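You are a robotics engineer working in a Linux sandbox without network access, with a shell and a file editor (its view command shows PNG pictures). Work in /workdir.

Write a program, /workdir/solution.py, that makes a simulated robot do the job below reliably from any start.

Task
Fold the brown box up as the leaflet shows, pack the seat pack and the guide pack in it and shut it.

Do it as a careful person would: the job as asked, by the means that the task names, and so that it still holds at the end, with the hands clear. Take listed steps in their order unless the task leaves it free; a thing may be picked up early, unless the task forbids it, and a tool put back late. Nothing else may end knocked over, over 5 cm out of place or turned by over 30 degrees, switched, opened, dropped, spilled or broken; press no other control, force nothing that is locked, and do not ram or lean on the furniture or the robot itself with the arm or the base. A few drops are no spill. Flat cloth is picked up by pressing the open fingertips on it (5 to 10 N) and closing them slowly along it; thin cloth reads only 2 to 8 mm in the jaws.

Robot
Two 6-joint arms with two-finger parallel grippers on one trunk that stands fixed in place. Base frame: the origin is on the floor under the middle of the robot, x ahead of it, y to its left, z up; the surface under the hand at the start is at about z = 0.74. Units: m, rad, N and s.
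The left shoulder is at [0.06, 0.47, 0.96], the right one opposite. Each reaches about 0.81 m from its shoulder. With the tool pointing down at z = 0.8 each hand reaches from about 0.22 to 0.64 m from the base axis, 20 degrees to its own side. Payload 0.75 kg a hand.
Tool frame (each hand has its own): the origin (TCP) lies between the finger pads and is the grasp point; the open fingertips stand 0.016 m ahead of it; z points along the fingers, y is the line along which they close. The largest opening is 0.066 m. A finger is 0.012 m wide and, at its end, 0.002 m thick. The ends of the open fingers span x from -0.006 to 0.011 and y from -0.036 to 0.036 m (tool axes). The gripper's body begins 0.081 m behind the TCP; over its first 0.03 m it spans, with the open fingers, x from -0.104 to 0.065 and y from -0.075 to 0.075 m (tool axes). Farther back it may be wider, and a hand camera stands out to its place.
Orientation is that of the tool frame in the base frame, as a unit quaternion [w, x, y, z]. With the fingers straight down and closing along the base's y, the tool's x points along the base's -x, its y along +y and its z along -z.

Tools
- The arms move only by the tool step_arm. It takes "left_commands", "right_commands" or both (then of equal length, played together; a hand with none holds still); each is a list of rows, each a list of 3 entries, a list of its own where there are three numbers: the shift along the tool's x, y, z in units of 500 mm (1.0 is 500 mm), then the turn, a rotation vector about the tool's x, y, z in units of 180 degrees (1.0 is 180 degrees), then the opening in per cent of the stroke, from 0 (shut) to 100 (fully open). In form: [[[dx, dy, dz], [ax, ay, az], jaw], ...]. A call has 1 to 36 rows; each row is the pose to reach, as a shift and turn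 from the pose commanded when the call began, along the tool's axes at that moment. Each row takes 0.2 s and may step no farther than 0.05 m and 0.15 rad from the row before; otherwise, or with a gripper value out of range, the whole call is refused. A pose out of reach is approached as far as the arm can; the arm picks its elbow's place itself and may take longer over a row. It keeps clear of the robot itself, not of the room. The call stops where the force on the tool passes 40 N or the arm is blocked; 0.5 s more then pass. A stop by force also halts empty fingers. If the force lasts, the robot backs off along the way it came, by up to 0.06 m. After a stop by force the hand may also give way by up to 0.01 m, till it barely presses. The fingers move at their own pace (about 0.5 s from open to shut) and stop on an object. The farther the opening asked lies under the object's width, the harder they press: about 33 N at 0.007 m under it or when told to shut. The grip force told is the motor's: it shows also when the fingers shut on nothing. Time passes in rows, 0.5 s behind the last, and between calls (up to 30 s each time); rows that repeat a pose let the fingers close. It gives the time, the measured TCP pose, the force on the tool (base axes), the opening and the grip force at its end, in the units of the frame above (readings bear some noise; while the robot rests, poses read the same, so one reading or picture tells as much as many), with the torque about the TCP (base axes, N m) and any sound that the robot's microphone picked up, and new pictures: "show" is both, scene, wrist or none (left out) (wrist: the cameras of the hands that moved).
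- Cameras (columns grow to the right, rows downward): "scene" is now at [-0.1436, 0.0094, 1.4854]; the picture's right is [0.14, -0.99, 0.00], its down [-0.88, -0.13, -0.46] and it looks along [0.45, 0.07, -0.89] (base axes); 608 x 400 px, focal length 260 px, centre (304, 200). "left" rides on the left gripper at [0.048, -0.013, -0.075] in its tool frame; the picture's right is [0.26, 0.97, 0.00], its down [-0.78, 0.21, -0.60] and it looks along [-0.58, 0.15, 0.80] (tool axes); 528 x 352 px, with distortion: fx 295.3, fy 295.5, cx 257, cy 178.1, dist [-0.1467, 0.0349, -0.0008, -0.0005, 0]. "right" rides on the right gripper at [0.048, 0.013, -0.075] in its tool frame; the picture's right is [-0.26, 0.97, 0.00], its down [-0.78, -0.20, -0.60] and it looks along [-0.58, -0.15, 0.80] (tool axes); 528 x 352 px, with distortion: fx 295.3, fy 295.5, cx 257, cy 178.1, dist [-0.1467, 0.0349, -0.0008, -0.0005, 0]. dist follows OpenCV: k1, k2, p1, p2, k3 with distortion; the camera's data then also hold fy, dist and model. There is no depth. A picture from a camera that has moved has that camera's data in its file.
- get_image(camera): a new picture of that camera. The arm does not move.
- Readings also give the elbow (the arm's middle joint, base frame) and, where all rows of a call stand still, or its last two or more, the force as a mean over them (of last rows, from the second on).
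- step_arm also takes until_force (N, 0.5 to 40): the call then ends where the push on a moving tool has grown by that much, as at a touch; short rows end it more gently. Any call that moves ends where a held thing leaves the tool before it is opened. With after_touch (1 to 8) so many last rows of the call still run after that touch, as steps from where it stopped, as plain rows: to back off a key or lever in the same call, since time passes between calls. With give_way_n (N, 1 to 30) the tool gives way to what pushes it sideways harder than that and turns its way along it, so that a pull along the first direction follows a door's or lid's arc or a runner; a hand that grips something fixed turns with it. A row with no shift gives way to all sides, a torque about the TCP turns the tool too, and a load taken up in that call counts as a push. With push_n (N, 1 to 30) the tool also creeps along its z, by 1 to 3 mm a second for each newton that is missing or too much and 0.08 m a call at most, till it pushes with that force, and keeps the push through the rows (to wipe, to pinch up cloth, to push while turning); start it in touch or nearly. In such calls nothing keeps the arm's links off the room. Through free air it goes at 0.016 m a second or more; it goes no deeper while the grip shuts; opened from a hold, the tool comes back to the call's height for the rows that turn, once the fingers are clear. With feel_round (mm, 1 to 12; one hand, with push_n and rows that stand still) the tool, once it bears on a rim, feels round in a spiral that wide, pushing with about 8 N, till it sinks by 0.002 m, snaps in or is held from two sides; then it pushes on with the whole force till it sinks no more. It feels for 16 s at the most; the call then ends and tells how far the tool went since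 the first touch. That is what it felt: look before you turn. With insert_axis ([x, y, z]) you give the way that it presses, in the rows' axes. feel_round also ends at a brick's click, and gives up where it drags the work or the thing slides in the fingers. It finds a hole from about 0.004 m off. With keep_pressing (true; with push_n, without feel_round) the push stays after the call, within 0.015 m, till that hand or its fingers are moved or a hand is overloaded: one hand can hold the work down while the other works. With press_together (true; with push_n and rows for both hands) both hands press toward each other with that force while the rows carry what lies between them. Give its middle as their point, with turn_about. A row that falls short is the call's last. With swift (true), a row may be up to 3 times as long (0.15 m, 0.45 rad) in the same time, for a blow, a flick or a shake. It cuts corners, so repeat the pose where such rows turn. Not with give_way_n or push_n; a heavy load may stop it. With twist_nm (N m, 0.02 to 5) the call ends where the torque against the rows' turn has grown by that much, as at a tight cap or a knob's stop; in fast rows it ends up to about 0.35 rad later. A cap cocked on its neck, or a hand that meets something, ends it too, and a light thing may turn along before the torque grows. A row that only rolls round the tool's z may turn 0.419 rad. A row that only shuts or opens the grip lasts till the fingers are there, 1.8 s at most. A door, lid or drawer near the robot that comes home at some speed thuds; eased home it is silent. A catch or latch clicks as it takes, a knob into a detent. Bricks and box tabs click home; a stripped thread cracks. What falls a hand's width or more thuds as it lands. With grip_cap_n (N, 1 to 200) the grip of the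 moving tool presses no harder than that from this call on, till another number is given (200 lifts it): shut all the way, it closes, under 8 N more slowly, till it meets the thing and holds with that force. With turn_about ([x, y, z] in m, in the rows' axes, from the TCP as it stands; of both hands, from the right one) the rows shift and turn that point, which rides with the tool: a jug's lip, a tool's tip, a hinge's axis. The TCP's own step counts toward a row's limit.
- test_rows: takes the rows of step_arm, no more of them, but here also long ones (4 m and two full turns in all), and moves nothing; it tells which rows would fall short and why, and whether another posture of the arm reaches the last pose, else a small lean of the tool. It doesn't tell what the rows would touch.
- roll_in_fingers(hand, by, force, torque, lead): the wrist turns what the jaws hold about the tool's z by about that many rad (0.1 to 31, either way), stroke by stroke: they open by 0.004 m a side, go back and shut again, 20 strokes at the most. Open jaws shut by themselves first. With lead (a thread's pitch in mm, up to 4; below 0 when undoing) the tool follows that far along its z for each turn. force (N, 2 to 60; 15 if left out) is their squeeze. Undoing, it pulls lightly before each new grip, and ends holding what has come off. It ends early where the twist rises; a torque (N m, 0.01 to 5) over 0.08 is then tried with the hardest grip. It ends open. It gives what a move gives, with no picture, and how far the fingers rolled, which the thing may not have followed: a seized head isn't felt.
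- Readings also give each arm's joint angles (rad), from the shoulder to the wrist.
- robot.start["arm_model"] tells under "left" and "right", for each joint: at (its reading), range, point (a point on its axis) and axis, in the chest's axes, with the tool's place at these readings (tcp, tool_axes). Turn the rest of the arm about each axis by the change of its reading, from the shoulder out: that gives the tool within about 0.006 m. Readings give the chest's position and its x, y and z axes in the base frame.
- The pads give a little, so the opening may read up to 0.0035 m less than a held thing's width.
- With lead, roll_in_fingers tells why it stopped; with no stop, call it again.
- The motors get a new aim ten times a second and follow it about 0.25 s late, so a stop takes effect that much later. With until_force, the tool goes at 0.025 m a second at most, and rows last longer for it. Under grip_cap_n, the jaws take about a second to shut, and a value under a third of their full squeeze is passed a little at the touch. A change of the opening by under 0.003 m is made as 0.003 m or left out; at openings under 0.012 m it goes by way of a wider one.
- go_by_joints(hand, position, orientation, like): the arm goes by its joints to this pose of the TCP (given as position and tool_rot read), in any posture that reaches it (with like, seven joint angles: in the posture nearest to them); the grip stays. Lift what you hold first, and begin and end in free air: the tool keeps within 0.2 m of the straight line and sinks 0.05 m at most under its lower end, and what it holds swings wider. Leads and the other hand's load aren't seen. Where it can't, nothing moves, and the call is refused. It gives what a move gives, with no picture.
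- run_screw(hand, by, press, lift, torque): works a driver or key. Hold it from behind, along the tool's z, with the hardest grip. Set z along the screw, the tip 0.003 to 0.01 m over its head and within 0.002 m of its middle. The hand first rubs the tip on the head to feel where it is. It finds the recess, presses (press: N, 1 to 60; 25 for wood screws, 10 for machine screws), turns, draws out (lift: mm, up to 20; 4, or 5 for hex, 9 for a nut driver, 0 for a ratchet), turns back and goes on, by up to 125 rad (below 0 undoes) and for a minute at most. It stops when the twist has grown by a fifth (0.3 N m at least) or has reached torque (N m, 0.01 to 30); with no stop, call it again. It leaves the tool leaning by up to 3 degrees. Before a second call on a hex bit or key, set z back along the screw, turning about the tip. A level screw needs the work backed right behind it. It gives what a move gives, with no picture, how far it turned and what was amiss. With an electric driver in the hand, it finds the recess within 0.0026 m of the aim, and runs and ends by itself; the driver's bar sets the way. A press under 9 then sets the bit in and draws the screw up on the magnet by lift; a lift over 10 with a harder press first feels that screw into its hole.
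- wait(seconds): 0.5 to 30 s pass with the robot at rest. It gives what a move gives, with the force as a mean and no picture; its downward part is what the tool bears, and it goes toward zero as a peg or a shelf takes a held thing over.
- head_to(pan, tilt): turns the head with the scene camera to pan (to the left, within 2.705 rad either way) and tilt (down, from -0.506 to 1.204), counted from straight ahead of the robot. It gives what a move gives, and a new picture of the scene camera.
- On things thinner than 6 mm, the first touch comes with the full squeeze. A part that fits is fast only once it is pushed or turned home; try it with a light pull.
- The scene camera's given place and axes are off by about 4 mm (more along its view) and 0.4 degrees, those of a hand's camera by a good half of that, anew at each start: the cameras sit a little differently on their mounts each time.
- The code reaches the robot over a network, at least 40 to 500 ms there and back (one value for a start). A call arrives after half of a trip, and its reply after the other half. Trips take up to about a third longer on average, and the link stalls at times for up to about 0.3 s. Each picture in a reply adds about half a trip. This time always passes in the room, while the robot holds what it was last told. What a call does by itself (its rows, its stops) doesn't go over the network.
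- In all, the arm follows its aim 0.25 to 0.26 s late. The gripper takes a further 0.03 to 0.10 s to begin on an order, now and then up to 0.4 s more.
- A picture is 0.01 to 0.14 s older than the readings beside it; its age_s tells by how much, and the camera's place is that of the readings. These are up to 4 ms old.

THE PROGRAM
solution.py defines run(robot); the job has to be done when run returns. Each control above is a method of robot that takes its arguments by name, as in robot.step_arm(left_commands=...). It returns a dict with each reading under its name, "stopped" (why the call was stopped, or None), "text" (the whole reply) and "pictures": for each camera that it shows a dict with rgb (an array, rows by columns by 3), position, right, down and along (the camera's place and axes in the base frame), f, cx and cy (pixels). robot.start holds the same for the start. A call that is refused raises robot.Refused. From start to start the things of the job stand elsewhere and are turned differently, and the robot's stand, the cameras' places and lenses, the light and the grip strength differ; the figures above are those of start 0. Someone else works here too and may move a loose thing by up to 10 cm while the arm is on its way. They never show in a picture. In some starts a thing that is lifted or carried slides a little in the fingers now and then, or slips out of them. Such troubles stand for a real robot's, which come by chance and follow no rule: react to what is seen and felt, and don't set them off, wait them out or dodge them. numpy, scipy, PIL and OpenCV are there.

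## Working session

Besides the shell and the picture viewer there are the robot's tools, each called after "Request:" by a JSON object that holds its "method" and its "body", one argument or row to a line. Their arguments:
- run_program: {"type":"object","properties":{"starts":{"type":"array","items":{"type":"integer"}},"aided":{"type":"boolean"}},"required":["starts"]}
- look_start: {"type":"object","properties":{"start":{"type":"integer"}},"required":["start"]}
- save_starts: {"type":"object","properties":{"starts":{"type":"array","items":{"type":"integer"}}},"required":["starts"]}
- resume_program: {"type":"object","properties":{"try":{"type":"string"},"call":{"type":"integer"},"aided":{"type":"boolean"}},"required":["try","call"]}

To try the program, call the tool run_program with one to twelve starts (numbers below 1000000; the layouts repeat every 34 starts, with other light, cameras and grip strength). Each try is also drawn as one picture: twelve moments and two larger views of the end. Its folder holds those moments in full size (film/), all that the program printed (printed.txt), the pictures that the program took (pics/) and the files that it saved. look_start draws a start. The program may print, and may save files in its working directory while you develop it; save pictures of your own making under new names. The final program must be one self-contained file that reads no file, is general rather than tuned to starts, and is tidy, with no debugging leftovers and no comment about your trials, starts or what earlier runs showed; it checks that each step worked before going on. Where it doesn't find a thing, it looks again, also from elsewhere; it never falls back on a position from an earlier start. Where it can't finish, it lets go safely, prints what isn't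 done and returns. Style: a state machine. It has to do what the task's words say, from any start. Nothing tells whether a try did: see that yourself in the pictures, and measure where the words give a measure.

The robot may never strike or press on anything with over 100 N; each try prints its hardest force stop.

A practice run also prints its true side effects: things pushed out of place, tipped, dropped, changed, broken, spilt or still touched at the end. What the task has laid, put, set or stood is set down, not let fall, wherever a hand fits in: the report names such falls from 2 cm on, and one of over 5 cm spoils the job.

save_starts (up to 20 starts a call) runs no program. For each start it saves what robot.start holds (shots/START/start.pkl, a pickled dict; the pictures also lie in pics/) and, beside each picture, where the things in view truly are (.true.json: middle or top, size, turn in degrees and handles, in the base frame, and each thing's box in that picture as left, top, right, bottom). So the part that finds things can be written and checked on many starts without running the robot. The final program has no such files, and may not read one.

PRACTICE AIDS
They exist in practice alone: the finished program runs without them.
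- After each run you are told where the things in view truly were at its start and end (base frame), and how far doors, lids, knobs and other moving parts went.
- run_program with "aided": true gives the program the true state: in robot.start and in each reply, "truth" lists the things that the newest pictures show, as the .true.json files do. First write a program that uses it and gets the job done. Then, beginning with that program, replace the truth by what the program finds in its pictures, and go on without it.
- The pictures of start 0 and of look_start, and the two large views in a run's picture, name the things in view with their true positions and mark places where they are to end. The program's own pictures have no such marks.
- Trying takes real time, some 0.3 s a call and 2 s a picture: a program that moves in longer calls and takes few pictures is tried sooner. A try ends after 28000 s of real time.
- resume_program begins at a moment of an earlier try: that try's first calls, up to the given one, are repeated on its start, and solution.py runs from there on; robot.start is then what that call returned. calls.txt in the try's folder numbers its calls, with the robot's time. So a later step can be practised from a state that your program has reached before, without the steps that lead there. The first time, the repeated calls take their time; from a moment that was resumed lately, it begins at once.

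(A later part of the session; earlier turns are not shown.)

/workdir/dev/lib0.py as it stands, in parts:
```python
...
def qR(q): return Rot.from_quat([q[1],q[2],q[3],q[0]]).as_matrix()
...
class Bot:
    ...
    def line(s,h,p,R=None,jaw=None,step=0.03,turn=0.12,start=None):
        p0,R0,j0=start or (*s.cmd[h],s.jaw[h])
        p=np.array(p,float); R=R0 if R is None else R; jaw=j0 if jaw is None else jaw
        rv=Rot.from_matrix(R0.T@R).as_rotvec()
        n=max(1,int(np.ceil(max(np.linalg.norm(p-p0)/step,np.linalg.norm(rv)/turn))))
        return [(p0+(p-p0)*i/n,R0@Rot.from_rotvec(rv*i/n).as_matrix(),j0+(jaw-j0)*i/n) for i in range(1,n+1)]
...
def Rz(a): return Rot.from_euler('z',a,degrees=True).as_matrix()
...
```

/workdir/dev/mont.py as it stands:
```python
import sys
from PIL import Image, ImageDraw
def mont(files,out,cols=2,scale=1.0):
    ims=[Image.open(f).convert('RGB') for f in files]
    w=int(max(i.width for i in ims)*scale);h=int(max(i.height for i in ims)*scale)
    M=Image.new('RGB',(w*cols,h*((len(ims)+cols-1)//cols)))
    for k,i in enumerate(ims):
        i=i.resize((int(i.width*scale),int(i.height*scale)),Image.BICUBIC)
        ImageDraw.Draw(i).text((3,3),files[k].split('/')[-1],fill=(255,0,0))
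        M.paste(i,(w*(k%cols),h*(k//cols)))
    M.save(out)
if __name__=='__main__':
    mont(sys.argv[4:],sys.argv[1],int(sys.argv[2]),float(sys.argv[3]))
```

Request:
{"method": "run_program", "body": {
  "starts": [4,38],
  "aided": true
}}

```text
start 4: the program ran to its end; ended at 109 s after 71 calls; force stops 0; side effects: none; picture: runs/004_start4/film.png
truly, at the start (base frame, m): brown box middle [0.433, -0.099, 0.741], turned 179.0 degrees; seat pack middle [0.3, 0.23, 0.752], turned 161.0 degrees; brown box inside top [0.433, -0.101, 0.743], turned 179.0 degrees; guide pack middle [0.477, 0.254, 0.75], turned 167.0 degrees; brown box back wall middle [0.431, -0.193, 0.741], turned to -0.0 degrees (shut 90.0, open 0.0); brown box right side middle [0.33, -0.098, 0.741], turned to 0.0 degrees (shut 90.0, open 0.0); brown box right back ear middle [0.328, -0.19, 0.741], turned to 0.0 degrees (shut 90.0, open 0.0); brown box front wall middle [0.434, -0.006, 0.741], turned to -0.0 degrees (shut 90.0, open 0.0); brown box lid middle [0.43, -0.281, 0.741], turned to 0.0 degrees (shut 90.0, open 0.0); brown box left side middle [0.536, -0.101, 0.741], turned to 0.0 degrees (shut 90.0, open 0.0); brown box right lid wing middle [0.337, -0.282, 0.741], turned to 0.0 degrees (shut 90.0, open 0.0); brown box left back ear middle [0.534, -0.194, 0.741], turned to 0.0 degrees (shut 90.0, open 0.0); brown box right front ear middle [0.331, -0.003, 0.741], turned to -0.0 degrees (shut 90.0, open 0.0); brown box wall top middle [0.435, 0.019, 0.741], turned to -0.0 degrees (shut 90.0, open 0.0); brown box inner wall middle [0.435, 0.043, 0.741], turned to 0.0 degrees (shut 90.0, open 0.0); brown box left lid wing middle [0.523, -0.285, 0.741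], turned to 0.0 degrees (shut 90.0, open 0.0)
truly, at the end (base frame, m): brown box middle [0.433, -0.099, 0.741], turned 179.0 degrees; seat pack middle [0.3, 0.23, 0.752], turned 161.0 degrees; brown box inside top [0.433, -0.101, 0.743], turned 179.0 degrees; guide pack middle [0.477, 0.254, 0.75], turned 167.0 degrees; brown box right lid wing middle [0.337, -0.282, 0.741], turned to 0.0 degrees (shut 90.0, open 0.0); brown box lid flap middle [0.429, -0.364, 0.741], turned to 0.0 degrees (shut 90.0, open 0.0); brown box lid middle [0.43, -0.281, 0.741], turned to 0.0 degrees (shut 90.0, open 0.0); brown box right back ear middle [0.328, -0.19, 0.741], turned to 0.0 degrees (shut 90.0, open 0.0); brown box back wall middle [0.431, -0.193, 0.741], turned to -0.0 degrees (shut 90.0, open 0.0); brown box left lid wing middle [0.523, -0.285, 0.741], turned to 0.0 degrees (shut 90.0, open 0.0); brown box right side middle [0.33, -0.098, 0.741], turned to 0.0 degrees (shut 90.0, open 0.0)
truly, parts that move: brown box back wall turns from 90 (shut) to 0 (open) degrees: -0 at the start, -0 to -0 on the way, -0 at the end; brown box right side turns from 90 (shut) to 0 (open) degrees: 0 at the start, 0 to 0 on the way, 0 at the end; brown box right back ear turns from 90 (shut) to 0 (open) degrees: 0 at the start, 0 to 0 on the way, 0 at the end; brown box front wall turns from 90 (shut) to 0 (open) degrees: -0 at the start, -0 to -0 on the way, -0 at the end; brown box lid turns from 90 (shut) to 0 (open) degrees: 0 at the start, 0 to 0 on the way, 0 at the end; brown box left side turns from 90 (shut) to 0 (open) degrees: 0 at the start, 0 to 0 on the way, 0 at the end; brown box right lid wing turns from 90 (shut) to 0 (open) degrees: 0 at the start, 0 to 0 on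 the way, 0 at the end; brown box left back ear turns from 90 (shut) to 0 (open) degrees: 0 at the start, 0 to 0 on the way, 0 at the end
 0.337]
right_elbow: [-0.052, -0.505, 1.242]
chest position: [0.0001, 0.0, 0.9603]
chest axes: [[1.0, 0.0, 0.0], [0.0, 1.0, 0.0], [0.0, 0.0, 1.0]]
head pan, tilt: [-0.077, 1.019]
every row is in reach
{'stopped': None, 'text': 'left hand would fall short: row 1 (row 1: the arm is stretched; short by 0.666 m and 0.0 rad; no clear posture reaches the last pose from here)', 'left hand would fall short': 'row 1 (row 1: the arm is stretched; short by 0.666 m and 0.0 rad; no clear posture reaches the last pose from here)', 'truth': [{'name': 'brown box', 'centre': [0.433, -0.099, 0.741], 'size': [0.163, 0.143, 0.003], 'yaw': 179.0, 'tilt': 0, 'foot_top_z': [0.74, 0.743]}, {'name': 'seat pack', 'centre': [0.3, 0.23, 0.752], 'size': [0.078, 0.042, 0.024], 'yaw': 161.0, 'tilt': 0, 'foot_top_z': [0.74, 0.764]}, {'name': 'brown box inside', 'top': [0.433, -0.101, 0.743], 'size': [0.136, 0.106], 'yaw': 179.0}, {'name': 'guide pack', 'centre': [0.477, 0.254, 0.75], 'size': [0.06, 0.046, 0.02], 'yaw': 167.0, 'tilt': 0, 'foot_top_z': [0.74, 0.76]}, {'name': 'brown box right lid wing', 'centre': [0.337, -0.282, 0.741], 'handles': [[0.326, -0.291, 0.741]], 'moves': 'turns', 'axis': [0.02, 1.0, 0.0], 'pivot': [0.353, -0.28, 0.741], 'now': 0.0, 'shut_open': [90.0, 0.0]}, {'name': 'brown box lid flap', 'centre': [0.429, -0.364, 0.741], 'handles': [[0.429, -0.374, 0.741]], 'moves': 'turns', 'axis': [-1.0, 0.02, 0.0], 'pivot': [0.429, -0.347, 0.741], 'now': 0.0, 'shut_open': [90.0, 0.0]}, {'name': 'brown box lid', 'centre': [0.43, -0.281, 0.741], 'moves': 'turns', 'axis': [-1.0, 0.02, 0.0], 'pivot': [0.431, -0.214, 0.741], 'now': 0.0, 'shut_open': [90.0, 0.0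]}, {'name': 'brown box right back ear', 'centre': [0.328, -0.19, 0.741], 'handles': [[0.332, -0.209, 0.741]], 'moves': 'turns', 'axis': [-1.0, 0.02, 0.0], 'pivot': [0.328, -0.166, 0.741], 'now': 0.0, 'shut_open': [90.0, 0.0]}, {'name': 'brown box back wall', 'centre': [0.431, -0.193, 0.741], 'moves': 'turns', 'axis': [-1.0, 0.02, 0.0], 'pivot': [0.432, -0.171, 0.741], 'now': -0.0, 'shut_open': [90.0, 0.0]}, {'name': 'brown box left lid wing', 'centre': [0.523, -0.285, 0.741], 'handles': [[0.534, -0.295, 0.741]], 'moves': 'turns', 'axis': [-0.02, -1.0, 0.0], 'pivot': [0.507, -0.282, 0.741], 'now': 0.0, 'shut_open': [90.0, 0.0]}, {'name': 'brown box right side', 'centre': [0.33, -0.098, 0.741], 'moves': 'turns', 'axis': [0.02, 1.0, 0.0], 'pivot': [0.351, -0.098, 0.741], 'now': 0.0, 'shut_open': [90.0, 0.0]}], 'pictures': {}}

start 38: the program ran to its end; ended at 93 s after 71 calls; force stops 0; side effects: none; picture: runs/004_start38/film.png
truly, at the start (base frame, m): brown box middle [0.433, -0.099, 0.741], turned 179.0 degrees; seat pack middle [0.3, 0.23, 0.752], turned 161.0 degrees; brown box inside top [0.433, -0.101, 0.743], turned 179.0 degrees; guide pack middle [0.477, 0.254, 0.75], turned 167.0 degrees; brown box right side middle [0.33, -0.098, 0.741], turned to 0.0 degrees (shut 90.0, open 0.0); brown box right back ear middle [0.328, -0.19, 0.741], turned to 0.0 degrees (shut 90.0, open 0.0); brown box right front ear middle [0.331, -0.003, 0.741], turned to -0.0 degrees (shut 90.0, open 0.0); brown box back wall middle [0.431, -0.193, 0.741], turned to -0.0 degrees (shut 90.0, open 0.0); brown box front wall middle [0.434, -0.006, 0.741], turned to -0.0 degrees (shut 90.0, open 0.0); brown box wall top middle [0.435, 0.019, 0.741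], turned to -0.0 degrees (shut 90.0, open 0.0); brown box inner wall middle [0.435, 0.043, 0.741], turned to 0.0 degrees (shut 90.0, open 0.0); brown box right lid wing middle [0.337, -0.282, 0.741], turned to 0.0 degrees (shut 90.0, open 0.0); brown box left side middle [0.536, -0.101, 0.741], turned to 0.0 degrees (shut 90.0, open 0.0); brown box lid middle [0.43, -0.281, 0.741], turned to 0.0 degrees (shut 90.0, open 0.0); brown box left back ear middle [0.534, -0.194, 0.741], turned to 0.0 degrees (shut 90.0, open 0.0); brown box left front ear middle [0.537, -0.006, 0.741], turned to -0.0 degrees (shut 90.0, open 0.0)
truly, at the end (base frame, m): brown box middle [0.433, -0.099, 0.741], turned 179.0 degrees; seat pack middle [0.3, 0.23, 0.752], turned 161.0 degrees; brown box inside top [0.433, -0.101, 0.743], turned 179.0 degrees; guide pack middle [0.477, 0.254, 0.75], turned 167.0 degrees; brown box right lid wing middle [0.337, -0.282, 0.741], turned to 0.0 degrees (shut 90.0, open 0.0); brown box lid flap middle [0.429, -0.364, 0.741], turned to 0.0 degrees (shut 90.0, open 0.0); brown box lid middle [0.43, -0.281, 0.741], turned to 0.0 degrees (shut 90.0, open 0.0); brown box right back ear middle [0.328, -0.19, 0.741], turned to 0.0 degrees (shut 90.0, open 0.0); brown box back wall middle [0.431, -0.193, 0.741], turned to -0.0 degrees (shut 90.0, open 0.0); brown box left lid wing middle [0.523, -0.285, 0.741], turned to 0.0 degrees (shut 90.0, open 0.0); brown box right side middle [0.33, -0.098, 0.741], turned to 0.0 degrees (shut 90.0, open 0.0)
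truly, parts that move: brown box right side turns from 90 (shut) to 0 (open) degrees: 0 at the start, 0 to 0 on the way, 0 at the end; brown box right back ear turns from 90 (shut) to 0 (open) degrees: 0 at the start, 0 to 0 on the way, 0 at the end; brown box right front ear turns from 90 (shut) to 0 (open) degrees: -0 at the start, -0 to -0 on the way, -0 at the end; brown box back wall turns from 90 (shut) to 0 (open) degrees: -0 at the start, -0 to -0 on the way, -0 at the end; brown box front wall turns from 90 (shut) to 0 (open) degrees: -0 at the start, -0 to -0 on the way, -0 at the end; brown box wall top turns from 90 (shut) to 0 (open) degrees: -0 at the start, -0 to -0 on the way, -0 at the end; brown box inner wall turns from 90 (shut) to 0 (open) degrees: 0 at the start, 0 to 0 on the way, 0 at the end; brown box right lid wing turns from 90 (shut) to 0 (open) degrees: 0 at the start, 0 to 0 on the way, 0 at the end
4, 0.346]
right_elbow: [-0.0581, -0.5071, 1.24]
chest position: [0.0001, 0.0, 0.9599]
chest axes: [[1.0, 0.0, 0.0], [0.0, 1.0, 0.0], [0.0, 0.0, 1.0]]
head pan, tilt: [0.365, 1.1]
every row is in reach
{'stopped': None, 'text': 'left hand would fall short: row 1 (row 1: the arm is stretched; short by 0.695 m and 0.0 rad; no clear posture reaches the last pose from here)', 'left hand would fall short': 'row 1 (row 1: the arm is stretched; short by 0.695 m and 0.0 rad; no clear posture reaches the last pose from here)', 'truth': [{'name': 'brown box', 'centre': [0.433, -0.099, 0.741], 'size': [0.163, 0.143, 0.003], 'yaw': 179.0, 'tilt': 0, 'foot_top_z': [0.74, 0.743]}, {'name': 'seat pack', 'centre': [0.3, 0.23, 0.752], 'size': [0.078, 0.042, 0.024], 'yaw': 161.0, 'tilt': 0, 'foot_top_z': [0.74, 0.764]}, {'name': 'brown box inside', 'top': [0.433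, -0.101, 0.743], 'size': [0.136, 0.106], 'yaw': 179.0}, {'name': 'guide pack', 'centre': [0.477, 0.254, 0.75], 'size': [0.06, 0.046, 0.02], 'yaw': 167.0, 'tilt': 0, 'foot_top_z': [0.74, 0.76]}, {'name': 'brown box right lid wing', 'centre': [0.337, -0.282, 0.741], 'handles': [[0.326, -0.291, 0.741]], 'moves': 'turns', 'axis': [0.02, 1.0, 0.0], 'pivot': [0.353, -0.28, 0.741], 'now': 0.0, 'shut_open': [90.0, 0.0]}, {'name': 'brown box lid flap', 'centre': [0.429, -0.364, 0.741], 'handles': [[0.429, -0.374, 0.741]], 'moves': 'turns', 'axis': [-1.0, 0.02, 0.0], 'pivot': [0.429, -0.347, 0.741], 'now': 0.0, 'shut_open': [90.0, 0.0]}, {'name': 'brown box lid', 'centre': [0.43, -0.281, 0.741], 'moves': 'turns', 'axis': [-1.0, 0.02, 0.0], 'pivot': [0.431, -0.214, 0.741], 'now': 0.0, 'shut_open': [90.0, 0.0]}, {'name': 'brown box right back ear', 'centre': [0.328, -0.19, 0.741], 'handles': [[0.332, -0.209, 0.741]], 'moves': 'turns', 'axis': [-1.0, 0.02, 0.0], 'pivot': [0.328, -0.166, 0.741], 'now': 0.0, 'shut_open': [90.0, 0.0]}, {'name': 'brown box back wall', 'centre': [0.431, -0.193, 0.741], 'moves': 'turns', 'axis': [-1.0, 0.02, 0.0], 'pivot': [0.432, -0.171, 0.741], 'now': -0.0, 'shut_open': [90.0, 0.0]}, {'name': 'brown box left lid wing', 'centre': [0.523, -0.285, 0.741], 'handles': [[0.534, -0.295, 0.741]], 'moves': 'turns', 'axis': [-0.02, -1.0, 0.0], 'pivot': [0.507, -0.282, 0.741], 'now': 0.0, 'shut_open': [90.0, 0.0]}, {'name': 'brown box right side', 'centre': [0.33, -0.098, 0.741], 'moves': 'turns', 'axis': [0.02, 1.0, 0.0], 'pivot': [0.351, -0.098, 0.741], 'now': 0.0, 'shut_open': [90.0, 0.0]}], 'pictures': {}}
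```

```bash
cd /workdir; ls runs
```

```text
003_start13
004_start38
004_start4
```

```bash
cd /workdir; python3 -c "
import mujoco; print(mujoco.__version__)"; grep -v "^{" runs/004_start4/printed.txt | cut -c1-200 | head -40; python3 dev/mont.py /tmp/a.png 5 0.7 $(ls runs/004_start4/pics/*left.png runs/004_start4/pics/*right.png | grep -v 000_)
```

```text
3.10.0
park left t 1.6 p [0.2524 0.3782 1.0457] meas-cmd mm [ 2.4 -1.8 -4.3] deg [ 0.5  0.6 -0.1] F [9.6, -6.2, 3.4] M [-0.13, -0.34, 0.05] w 0.066
park right t 3.6 p [ 0.2529 -0.4183  1.0465] meas-cmd mm [ 2.9  1.7 -3.5] deg [-0.3  0.8  0. ] F [11.1, 4.2, 3.2] M [0.05, -0.39, -0.03] w 0.066
view left t 7.5 p [0.3727 0.054  0.9924] meas-cmd mm [-78.1 218.8  26.2] deg [  0.5 -12.    0. ] F [-12.0, 14.5, -3.7] M [-0.25, -0.26, 0.08] w 0.066
view left t 10.2 p [0.3172 0.1139 0.9059] meas-cmd mm [-66.7 220.5   1.8] deg [  2.1 -10.2   0.4] F [9.9, -14.2, -2.2] M [0.15, 0.18, 0.11] w 0.0
view left t 12.9 p [0.2889 0.1164 0.913 ] meas-cmd mm [-67.9 220.2   5.8] deg [  0.4 -11.4   0.5] F [3.4, -6.1, 0.3] M [-0.37, 0.09, -0.16] w 0.0
view left t 15.9 p [0.412  0.1397 0.9358] meas-cmd mm [-72.4 220.1  35.1] deg [  0.3 -11.7  -0.1] F [-11.8, 11.9, -2.8] M [-0.17, -0.25, -0.08] w 0.0
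view left t 18.6 p [0.3441 0.1539 0.8889] meas-cmd mm [-63.2 221.7   8.5] deg [  1.7 -10.6  -0.3] F [11.2, -12.6, -3.6] M [0.25, 0.23, 0.11] w 0.066
view left t 22.0 p [0.2664 0.0431 0.9538] meas-cmd mm [-75.7 224.3   5.3] deg [  0.5 -12.   -0.5] F [-5.6, 18.2, -4.1] M [-0.27, -0.2, -0.13] w 0.0
view left t 24.6 p [0.3419 0.013  0.9162] meas-cmd mm [-92.5 230.5  35.7] deg [ -0.1 -12.7 -13. ] F [-3.7, 7.7, 1.5] M [-0.3, -0.24, -0.06] w 0.0
view left t 27.3 p [0.4033 0.0791 0.9065] meas-cmd mm [-78.  218.5  29.7] deg [  1.3 -10.9 -13.1] F [18.9, -14.4, -3.1] M [0.21, 0.18, -0.17] w 0.0
view left t 30.7 p [0.3238 0.0545 0.9948] meas-cmd mm [-99.9 235.8  33.8] deg [ -0.1 -12.6 -12.1] F [-14.2, 22.0, -8.0] M [-0.32, -0.14, 0.02] w 0.066
view left t 32.8 p [0.3394 0.1242 0.8947] meas-cmd mm [-67.6 233.9  20.5] deg [  1.1 -11.  -12.9] F [12.4, -11.7, -2.8] M [0.19, 0.23, -0.09] w 0.0
view left t 35.9 p [0.3633 0.0972 0.9371] meas-cmd mm [-77.2 230.1  37.8] deg [ -0.3 -12.5 -12.2] F [-13.7, 20.1, -3.9] M [-0.35, -0.17, 0.0] w 0.0
view left t 38.7 p [0.3433 0.0955 0.967 ] meas-cmd mm [-86.8 231.3  18.2] deg [  1.2 -11.2 -11.9] F [10.1, -21.3, 1.6] M [0.22, 0.2, 0.19] w 0.0
view left t 41.7 p [0.3644 0.1676 0.9626] meas-cmd mm [-70.2 227.1  26. ] deg [  0.7 -11.2 -13.1] F [15.2, -13.1, 1.8] M [0.28, 0.22, -0.08] w 0.066
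view left t 45.2 p [0.3659 0.0982 0.922 ] meas-cmd mm [-73.5 230.4  40.5] deg [  0.1 -12.3 -12.8] F [-10.3, 11.1, -0.5] M [0.29, 0.2, -0.16] w 0.0
park left t 51.8 p [0.2537 0.6351 1.0502] meas-cmd mm [  3.7 255.1   0.2] deg [ -1.4 -12.2 -12.7] F [-5.6, -7.2, -4.7] M [-0.27, 0.3, -0.05] w 0.0
wait left t 53.5 p [0.2537 0.637  1.0503] meas-cmd mm [  3.7 257.    0.3] deg [ -1.5 -12.4 -12.3] F [-3.4, -6.5, -3.4] M [-0.16, 0.22, 0.0] w 0.0
wait left t 55.3 p [0.2538 0.6373 1.0506] meas-cmd mm [  3.8 257.3   0.6] deg [ -1.5 -12.4 -12.3] F [-3.6, -6.2, -2.3] M [-0.13, 0.24, -0.02] w 0.0
wait left t 57.0 p [0.254  0.6375 1.0508] meas-cmd mm [  4.  257.5   0.8] deg [ -1.4 -12.5 -12.3] F [-2.7, -5.1, -2.5] M [-0.05, 0.21, 0.02] w 0.0
view right t 60.2 p [ 0.4368 -0.1663  0.9124] meas-cmd mm [-1.1 -2.4 -6.6] deg [-0.4  0.4  0.2] F [-18.1, -10.4, -2.2] M [0.03, -0.36, -0.02] w 0.066
view right t 63.3 p [ 0.3196 -0.1263  0.8926] meas-cmd mm [ -0.9  -3.3 -18. ] deg [-2.3  1.9 -0.1] F [9.8, 16.8, -2.3] M [-0.26, 0.29, -0.13] w 0.0
view right t 66.0 p [ 0.3818 -0.226   0.8952] meas-cmd mm [ -3.2  -1.1 -15.6] deg [-1.6  1.7 -0.3] F [12.4, 11.4, -2.6] M [-0.31, 0.23, -0.01] w 0.0
view right t 68.8 p [ 0.5004 -0.2138  0.8835] meas-cmd mm [-3.3 -0.3 -5.9] deg [-0.5  0.4 -0.4] F [-18.9, -9.7, -0.5] M [0.02, -0.31, -0.04] w 0.0
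view right t 71.5 p [ 0.4096 -0.2028  0.8402] meas-cmd mm [ -3.3  -2.1 -19. ] deg [-1.4  2.2  0.2] F [14.4, 10.6, -4.8] M [-0.17, 0.34, 0.0] w 0.066
view right t 74.9 p [ 0.4408 -0.1611  0.9559] meas-cmd mm [-0.1 -0.8 -5. ] deg [-0.4  0.4  0.7] F [-24.4, -14.7, -5.8] M [0.1, -0.32, -0.09] w 0.0
view right t 77.7 p [ 0.384  -0.1287  0.8669] meas-cmd mm [ -2.6  -3.2 -20. ] deg [-1.7  2.1  0.2] F [13.3, 11.9, -5.1] M [-0.11, 0.3, 0.05] w 0.0
view right t 80.3 p [ 0.3888 -0.1393  0.8655] meas-cmd mm [ -3.7  -1.6 -18.9] deg [-1.7  2.   0.5] F [11.7, 10.3, -5.1] M [-0.22, 0.29, 0.14] w 0.0
view right t 83.7 p [ 0.3815 -0.1137  0.8759] meas-cmd mm [-1.8 -2.2 -4.3] deg [-0.2  0.8 -0.5] F [-12.5, -14.6, 0.4] M [0.31, -0.11, -0.06] w 0.066
view right t 85.4 p [ 0.3386 -0.1129  0.8659] meas-cmd mm [ -2.2  -3.4 -20.1] deg [-1.7  2.  -0.2] F [10.8, 15.2, -3.3] M [-0.22, 0.28, -0.02] w 0.0
view right t 88.5 p [ 0.4039 -0.1137  0.9344] meas-cmd mm [-5.7 -0.5 -8.7] deg [ 0.4 -0.6 -1.9] F [-15.5, -17.4, -2.2] M [0.32, -0.19, 0.03] w 0.0
view right t 91.3 p [ 0.4111 -0.2086  0.9015] meas-cmd mm [ -8.6  -1.6 -22.5] deg [-1.2  0.3 -2.5] F [12.4, 11.4, -3.0] M [-0.26, 0.13, -0.04] w 0.0
view right t 94.0 p [ 0.3829 -0.19    0.8685] meas-cmd mm [-5.1 -0.4 -8.6] deg [ 0.3 -1.1 -1.8] F [3.7, 2.1, 4.2] M [-0.33, 0.23, 0.13] w 0.066
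view right t 97.7 p [ 0.3787 -0.1643  0.8494] meas-cmd mm [ -8.1  -2.4 -21.6] deg [-0.8  0.4 -1.6] F [13.0, 8.4, -5.3] M [-0.1, 0.35, 0.18] w 0.0
park right t 102.6 p [ 0.236  -0.4118  1.034 ] meas-cmd mm [-14.    8.2 -16. ] deg [ 0.8 -0.3 -1.9] F [9.2, 4.0, 3.3] M [0.18, -0.3, -0.08] w 0.0
wait right t 104.4 p [ 0.2348 -0.4132  1.0337] meas-cmd mm [-15.2   6.8 -16.3] deg [ 0.7 -0.2 -1.9] F [8.7, 4.3, 1.1] M [0.19, -0.37, -0.04] w 0.0
wait right t 106.2 p [ 0.2346 -0.4134  1.0336] meas-cmd mm [-15.4   6.6 -16.4] deg [ 0.7 -0.1 -1.9] F [8.9, 3.8, 1.1] M [0.22, -0.33, -0.07] w 0.0
wait right t 107.9 p [ 0.2344 -0.4135  1.0335] meas-cmd mm [-15.6   6.5 -16.5] deg [ 0.7 -0.1 -1.9] F [7.8, 4.3, 0.3] M [0.16, -0.3, -0.05] w 0.0
time_s: 107.9
left_position: [0.255, 0.6388, 1.0513]
```

View /tmp/a.png

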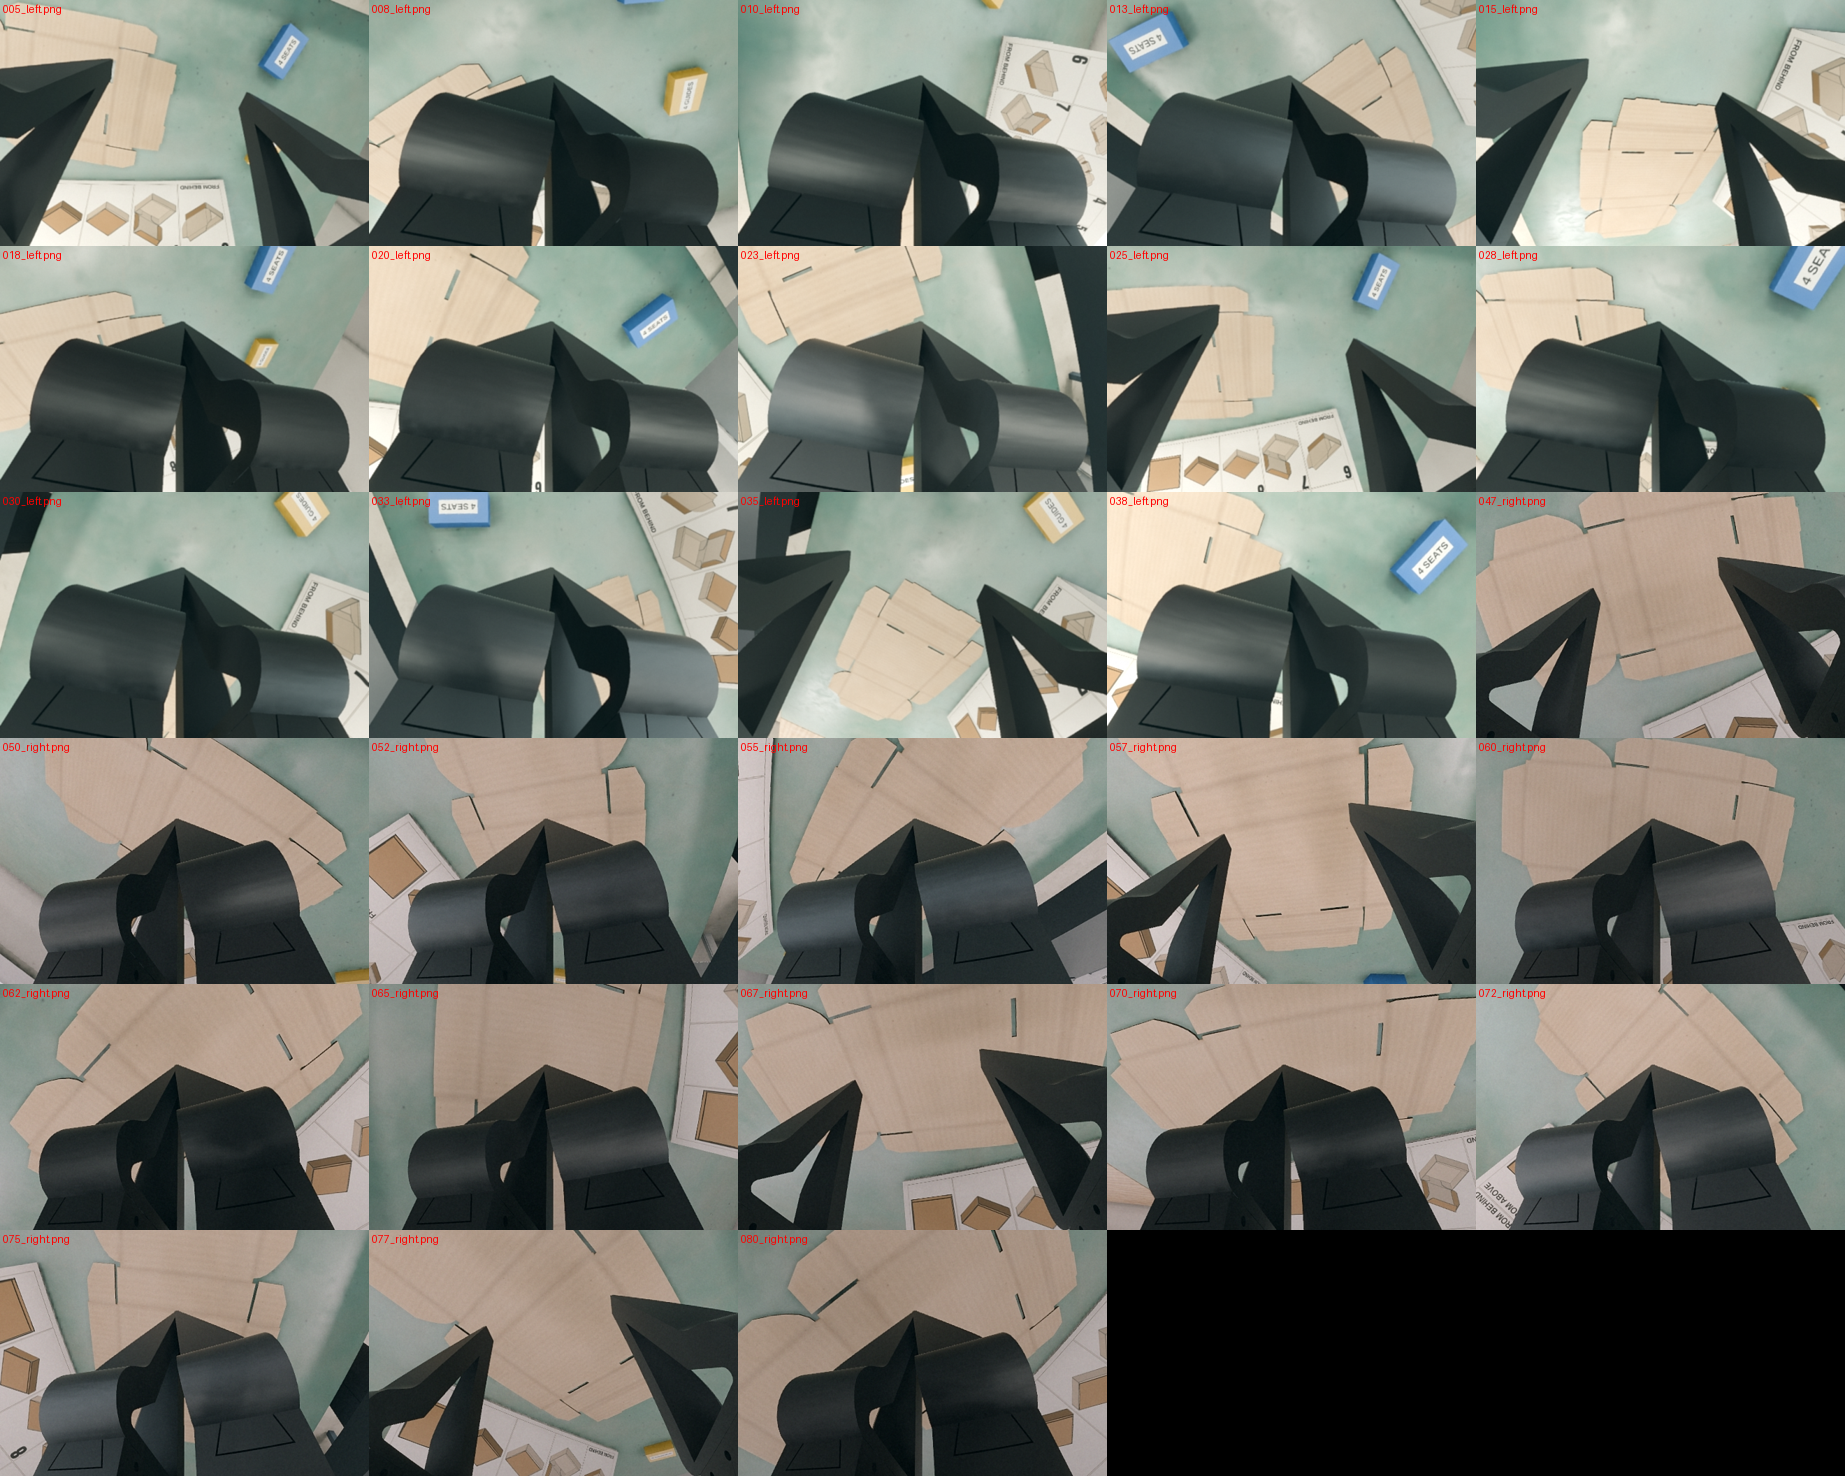

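```bash
cd /workdir; cat > dev/geo.py <<'EOF'
import json,numpy as np
from scipy.optimize import least_squares
obs=[]
for s in range(24):
    T={}
    for c in ['scene','left','right']:
        for t in json.load(open(f'shots/{s}/pics/000_{c}.true.json'))['things']: T[t['name']]=t
    b=T['brown box']
    for n,t in T.items():
        if not n.startswith('brown'): continue
        for k in ['centre','pivot','top']:
            if k in t: obs.append((s,n+':'+k,t[k][:2]))
        if 'handles' in t: obs.append((s,n+':handle',t['handles'][0][:2]))
    obs.append((s,'yaw',b['yaw']))
names=sorted({o[1] for o in obs if o[1]!='yaw'})
P0=np.zeros((24,3))
for s,n,v in obs:
    if n=='yaw': P0[s,2]=np.radians(v-180)
    if n=='brown box:centre': P0[s,:2]=v
def res(x):
    P=x[:72].reshape(24,3);Q=x[72:].reshape(-1,2);r=[]
    for s,n,v in obs:
        if n=='yaw': r.append((P[s,2]-np.radians(v-180))*0.05);continue
        q=Q[names.index(n)];c,sn=np.cos(P[s,2]),np.sin(P[s,2])
        r+=[P[s,0]+c*q[0]-sn*q[1]-v[0],P[s,1]+sn*q[0]+c*q[1]-v[1]]
    r+=list(Q[names.index('brown box:centre')]*10)+[Q[names.index('brown box lid flap:pivot')][0]*10]
    return np.array(r)
f=least_squares(res,np.r_[P0.ravel(),np.zeros(2*len(names))])
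Q=f.x[72:].reshape(-1,2)
for n,q in zip(names,Q): print(n[10:],(q*1e3).round(1),sum(o[1]==n for o in obs))
print(f.fun.std()); np.save('dev/poses.npy',f.x[:72].reshape(24,3))
print(np.c_[np.arange(24),f.x[:72].reshape(24,3)*[1,1,180/np.pi]].round(4)[[3,4,13,16]])
EOF
python3 dev/geo.py
```

```text
back wall:centre [  0.1 -93.2] 24
back wall:pivot [  0.  -71.6] 24
front wall:centre [-0.  93.3] 24
front wall:pivot [ 0.  71.7] 24
inner wall:centre [-1.000e-01  1.428e+02] 21
inner wall:handle [-1.000e-01  1.556e+02] 21
inner wall:pivot [-1.000e-01  1.214e+02] 21
inside:top [ 0.1 -1.7] 24
left back ear:centre [102.9 -92.6] 24
left back ear:handle [  94.2 -110.7] 24
left back ear:pivot [103.9 -68.1] 24
left front ear:centre [103.   95.4] 16
left front ear:handle [ 94.2 116.2] 16
left front ear:pivot [103.8  68.2] 16
left lid wing:centre [  93.1 -184. ] 10
left lid wing:handle [ 104.1 -193.5] 10
left lid wing:pivot [  77.1 -181.5] 10
left side:centre [1.032e+02 1.000e-01] 23
left side:pivot [81.6 -0.1] 23
lid flap:centre [ 1.000e-01 -2.646e+02] 9
lid flap:handle [  -0.  -274.7] 9
lid flap:pivot [   0.  -247.6] 9
lid:centre [ 1.000e-01 -1.813e+02] 24
lid:pivot [ 1.000e-01 -1.145e+02] 24
right back ear:centre [-102.9  -92.7] 23
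right back ear:handle [ -98.7 -110.7] 23
right back ear:pivot [-103.7  -68.2] 23
right front ear:centre [-103.1   95.2] 20
right front ear:handle [-98.8 115.9] 20
right front ear:pivot [-103.8   68.2] 20
right lid wing:centre [ -93.2 -184. ] 21
right lid wing:handle [-103.9 -193.5] 21
right lid wing:pivot [ -76.9 -181.4] 21
right side:centre [-103.1   -0. ] 24
right side:pivot [-81.5  -0. ] 24
wall top:centre [ -0.  118.2] 24
wall top:pivot [  0.  114.6] 24
centre [-0. -0.] 24
0.0002718639524990574
[[ 3.000000e+00  4.430000e-01 -1.420000e-02 -3.934200e+00]
 [ 4.000000e+00  4.328000e-01 -9.950000e-02 -9.280000e-01]
 [ 1.300000e+01  3.915000e-01 -2.580000e-01 -3.556895e+02]
 [ 1.600000e+01  4.356000e-01 -6.230000e-02 -1.908900e+00]]
```

```bash
cd /workdir; cat > dev/vis0.py <<'EOF'
import sys; sys.path.insert(0,'/workdir/dev')
from lib0 import *
from PIL import Image
from scipy.optimize import least_squares
def loadlog(d):
    out=[]
    with open(d+'/log.pkl','rb') as f:
        while True:
            try: out.append(pickle.load(f))
            except EOFError: return out
def loadpic(base):
    c=json.load(open(base+'.json')); c['rgb']=np.array(Image.open(base+'.png').convert('RGB')); return c
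def camRT(c):
    R=np.column_stack([c['right'],c['down'],c['along']]); u,s,vt=np.linalg.svd(R); return np.array(c['position'],float),u@vt
def project(c,P,pose=None):
    p,R=pose or camRT(c); Q=(np.atleast_2d(P)-p)@R; x=Q[:,0]/Q[:,2]; y=Q[:,1]/Q[:,2]
    k1,k2,p1,p2,k3=c.get('dist',np.zeros(5)); r2=x*x+y*y; d=1+r2*(k1+r2*(k2+r2*k3))
    return np.c_[c['f']*(x*d+2*p1*x*y+p2*(r2+2*x*x))+c['cx'],c.get('fy',c['f'])*(y*d+p1*(r2+2*y*y)+2*p2*x*y)+c['cy']]
def pert(pose,x): return pose[0]+x[:3],Rot.from_rotvec(x[3:]).as_matrix()@pose[1]
def rectify(c,pose,box,ur=(-.14,.14),vr=(-.3,.18),res=.0003,z=0.743):
    U,V=np.meshgrid(np.arange(ur[0],ur[1],res),np.arange(vr[0],vr[1],res),indexing='ij')
    Rb=Rz(np.degrees(box[2])); P=np.c_[U.ravel(),V.ravel(),0*U.ravel()]@Rb.T+[box[0],box[1],z]
    m=project(c,P,pose).reshape(*U.shape,2).astype(np.float32)
    return cv2.remap(c['rgb'],m[...,0],m[...,1],cv2.INTER_CUBIC)
EOF
cat > /tmp/t.py <<'EOF'
exec(open('/workdir/dev/vis0.py').read())
c=loadpic('runs/003_start13/pics/018_right'); box=np.load('dev/poses.npy')[13]
Rb=Rz(np.degrees(box[2]))
uv=np.array([[-124.7,-68.2],[-124.7,68.2],[124.7,-68.2],[124.7,68.2],[-81.5,-247.6],[-81.5,-71.6],[81.5,-71.6]])*1e-3
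px=np.array([[443,97],[654,102],[437,459],[627,462],[184,172],[441,162],[435,405]])/1.6
P=np.c_[uv,0*uv[:,0]]@Rb.T+[box[0],box[1],0.743]
f=least_squares(lambda x:(project(c,P,pert(camRT(c),x))-px).ravel(),np.zeros(6))
print(f.x[:3]*1e3,np.degrees(f.x[3:]),f.fun.round(1))
im=rectify(c,pert(camRT(c),f.x),box).copy()
for u in range(-140,141,20): 
    y=int((u+140)/.3); cv2.line(im,(0,y),(12,y),(255,0,0)); cv2.putText(im,str(u),(14,y+4),0,.4,(255,0,0))
for v in range(-300,181,20):
    x=int((v+300)/.3); cv2.line(im,(x,0),(x,12),(255,0,0)); cv2.putText(im,str(v),(x-12,25),0,.4,(255,0,0))
Image.fromarray(im).save('/tmp/a.png')
EOF
python3 /tmp/t.py
```

```text
[ 1.14671278  2.44729992 -3.53019712] [-3.36742665 -1.5486698   4.76479304] [ 0.5  0.1  0.1 -0.4  1.2  0.6 -0.2 -0.   0.1 -1.5 -1.8  1.7  0.1 -0.5]
```

View /tmp/a.png

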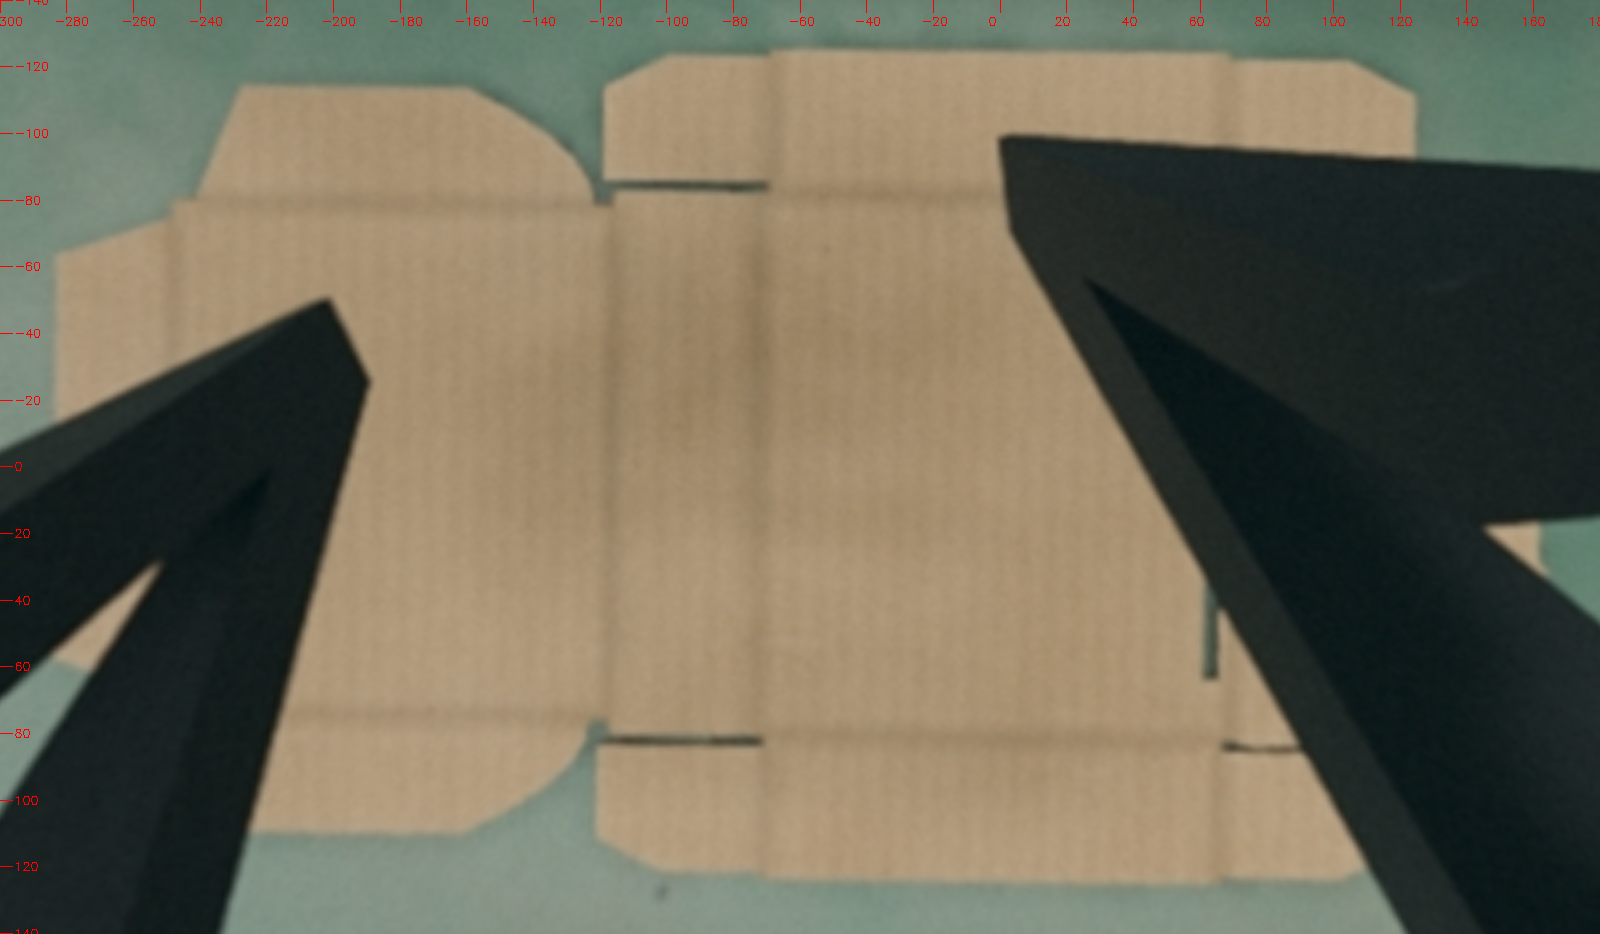

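```bash
cd /workdir; cat >> dev/vis0.py <<'EOF'
from scipy.optimize import minimize
HALF=np.array([(0,161.5),(35,161.5),(37,164.5),(60,164.5),(62,161.5),(77,161.5),(77,114.6),(82,114.6),(82,68.2),(84.5,68.2),(84.5,122.4),(111,122.4),(122.7,103),(122.7,68.2),(124.7,68.2),(124.7,-68.2),(122.7,-68.2),(122.7,-100),(112,-118),(84.5,-118),(84.5,-68.2),(81.5,-68.2),(81.5,-114.5),(77,-114.5),(77,-121),(88,-126),(96,-135),(104,-146),(111.5,-159),(111.5,-227),(78,-241),(78,-247.6),(73,-247.6),(62,-282),(0,-282)],float)
if os.path.exists('/workdir/dev/half.npy'): HALF=np.load('/workdir/dev/half.npy')
def outline(half=None):
    half=HALF if half is None else half
    return np.r_[half,half[-2:0:-1]*[-1,1]]*1e-3
def samples(poly,step=0.004,skip=0.003):
    P=[];N=[];I=[]
    for i,(a,b) in enumerate(zip(poly,np.roll(poly,-1,0))):
        L=np.linalg.norm(b-a)
        if L<0.008: continue
        t=(b-a)/L; n=np.array([-t[1],t[0]])
        for s in np.linspace(skip,L-skip,max(1,int((L-2*skip)/step)+1)): P.append(a+t*s);N.append(n);I.append((i,s/L))
    return np.array(P),np.array(N),np.array(I)
def bil(im,px):
    px=np.asarray(px,np.float32); sh=px.shape[:-1]; m=px.reshape(1,-1,2) if px.size<60000 else px.reshape(sh[0],-1,2)
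    return cv2.remap(im,m[...,0],m[...,1],cv2.INTER_LINEAR,borderMode=cv2.BORDER_REPLICATE).reshape(*sh,*im.shape[2:])
def cardness(rgb):
    f=cv2.GaussianBlur(rgb.astype(np.float32),(0,0),0.6); s=f.sum(2)+30
    a=(f[...,0]-0.6*f[...,1]-0.4*f[...,2])/s*3; L=f.mean(2)
    lit=L>0.45*np.percentile(L,85)
    v=a[lit]; lo,hi=np.percentile(v,[10,90])
    t=(lo+hi)/2
    for _ in range(8): lo,hi=np.median(v[v<t]),np.median(v[v>=t]); t=(lo+hi)/2
    return ((a-t)/(hi-lo)*2).astype(np.float32),lit,L
def b2w(box,uv,z):
    Rb=Rz(np.degrees(box[2])); return np.c_[uv,np.zeros(len(uv))]@Rb.T+np.c_[np.full(len(uv),box[0]),np.full(len(uv),box[1]),np.broadcast_to(z,len(uv))]
def coarse(c,box,pose,pivot=None):
    A,lit,L=cardness(c['rgb']); S=np.clip(A,-1,1)*lit
    P,N,I=samples(outline(),0.008); h,w=S.shape; x=np.zeros(3)
    def mk(x):
        R=Rot.from_rotvec(x).as_matrix(); return pose[0],R@pose[1]
    for d,sg in [(0.02,8),(0.01,4),(0.004,1.5)]:
        Sb=cv2.GaussianBlur(S.astype(np.float32),(0,0),sg)
        Pi,Po=b2w(box,P-N*d,.743),b2w(box,P+N*d,.743)
        def cost(x):
            a,b=project(c,Pi,mk(x)),project(c,Po,mk(x))
            ok=(a[:,0]>0)&(a[:,0]<w)&(a[:,1]>0)&(a[:,1]<h)&((Pi-pose[0])@pose[1][:,2]>0.6*np.linalg.norm(Pi-pose[0],axis=1))
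            return -((bil(Sb,a)-bil(Sb,b))*ok).sum()
        st=[x] if d<0.02 else [np.radians(v) for v in [(0,0,0),(3,3,3),(-3,-3,3),(3,-3,-3),(-3,3,-3)]]
        x=min((minimize(cost,x0,method='Nelder-Mead',options=dict(initial_simplex=x0+np.r_[np.zeros((1,3)),np.eye(3)*d*2],xatol=1e-3,fatol=.1)) for x0 in st),key=lambda r:r.fun).x
    return mk(x)
def measure(c,box,pose,rng,poly=None):
    A,lit,L=cardness(c['rgb']); h,w=A.shape
    dark=cv2.dilate(cv2.morphologyEx((~lit).astype(np.uint8),cv2.MORPH_OPEN,np.ones((7,7))),np.ones((7,7)))
    P,N,I=samples(outline() if poly is None else poly)
    W=b2w(box,P,.743); Nw=b2w([0,0,box[2]],N,0); facing=((pose[0]-W)*Nw).sum(1)>0
    z=np.where(facing,.740,.7429); W=b2w(box,P,z)
    a=project(c,W,pose); T=np.c_[-Nw[:,1],Nw[:,0],0*Nw[:,0]]; t=project(c,W+T*1e-3,pose)-a; t/=np.linalg.norm(t,axis=1)[:,None]
    n=np.c_[t[:,1],-t[:,0]]; n*=np.sign(((project(c,W+Nw*1e-3,pose)-a)*n).sum(1))[:,None]
    s=np.arange(-rng-3,rng+3.01,0.5); pts=a[:,None]+s[None,:,None]*n[:,None]
    V=bil(A,pts); G=V[:,:-8]-V[:,8:]; sc=s[4:-4]
    k=G[:,2:-2].argmax(1)+2; i=np.arange(len(k))
    lo=np.array([V[j,k[j]+8:k[j]+11].mean() for j in i]); hi=np.array([V[j,k[j]-2:k[j]+1].mean() for j in i])
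    off=np.array([s[k[j]]-0.25+0.5*np.clip((V[j,k[j]:k[j]+9]-lo[j])/max(hi[j]-lo[j],1e-3),0,1).sum() for j in i])
    ok=(hi-lo>1.0)&(hi>0.3)&(lo<0)&(a[:,0]>6)&(a[:,0]<w-6)&(a[:,1]>6)&(a[:,1]<h-6)&(bil(dark,a+off[:,None]*n)==0)&((W-pose[0])@pose[1][:,2]>0.6*np.linalg.norm(W-pose[0],axis=1))
    return dict(W=W[ok],n=n[ok],px=(a+off[:,None]*n)[ok],I=I[ok],z=z[ok],N=N[ok],facing=facing[ok])
def refine(c,box,pose):
    for rng in (8,4,3,2):
        m=measure(c,box,pose,rng)
        if len(m['W'])<20: return None,None,None
        f=least_squares(lambda x:np.r_[((project(c,m['W'],pert(pose,x))-m['px'])*m['n']).sum(1),x[:3]*20],np.zeros(6),loss='cauchy',f_scale=rng/5,x_scale=[1e-3]*3+[3e-3]*3)
        pose=pert(pose,f.x)
    cov=np.linalg.inv(f.jac.T@f.jac)*0.25
    return pose,m,(np.median(abs(f.fun)),np.sqrt(np.diag(cov)))
def overlay(c,box,pose,m=None):
    im=cv2.resize(c['rgb'],None,fx=2,fy=2,interpolation=cv2.INTER_CUBIC)
    P,_,_=samples(outline(),0.002,0); W=b2w(box,P,.743)
    for p in project(c,W[(W-pose[0])@pose[1][:,2]>0.6*np.linalg.norm(W-pose[0],axis=1)],pose): cv2.circle(im,(int(p[0]*2+1),int(p[1]*2+1)),1,(255,0,0),-1)
    if m is not None:
        for p in m['px']: cv2.circle(im,(int(p[0]*2+1),int(p[1]*2+1)),1,(0,0,255),-1)
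    return im
EOF
cat > /tmp/t.py <<'EOF'
exec(open('/workdir/dev/vis0.py').read())
box=np.load('dev/poses.npy')[4]
out=[]
for d in ['runs/004_start4','runs/004_start38']:
    for name,k,r,tag in loadlog(d):
        for h,c in r.get('pictures',{}).items():
            if h=='scene': continue
            p0=camRT(c); pose,m,q=refine(c,box,coarse(c,box,p0))
            if pose is None: print(h,'fail'); continue
            tp,tR=np.array(r[h+'_position']),qR(r[h+'_tool_rot'])
            dR=pose[1]@p0[1].T; tcp=pose[0]+dR@(tp-p0[0])
            if q[1][:3].max()<0.002: out.append((d,h,c,r,pose,m,q))
            else: continue
            print(h[0],len(m['W']),'res %.2f sd %.1f'%(q[0],q[1][:3].max()*1e3),'cam',((pose[0]-p0[0])*1e3).round(1),'tcp',((tcp-tp)*1e3).round(1),'rot',np.degrees(Rot.from_matrix(dR).as_rotvec()).round(1),'tool',np.degrees(tR.T@Rot.from_matrix(dR).as_rotvec()).round(1))
    print()
pickle.dump(out,open('/tmp/fits.pkl','wb'))
ims=[overlay(o[2],box,o[4],o[5]) for o in out[3:40:9]][:4]
Image.fromarray(np.vstack([np.hstack(ims[:2]),np.hstack(ims[2:])])).save('/tmp/a.png')
EOF
python3 /tmp/t.py
```

```text
r 142 res 0.14 sd 1.4 cam [-8.8  6.1 -2. ] tcp [-4.   4.6  1.5] rot [-1.8 -3.6  0.9] tool [ 1.8 -3.6 -0.9]
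left failTraceback (most recent call last):
  File "/tmp/t.py", line 10, in <module>
    tp,tR=np.array(r[h+'_position']),qR(r[h+'_tool_rot'])
                   ~^^^^^^^^^^^^^^^
KeyError: 'left_position'
```

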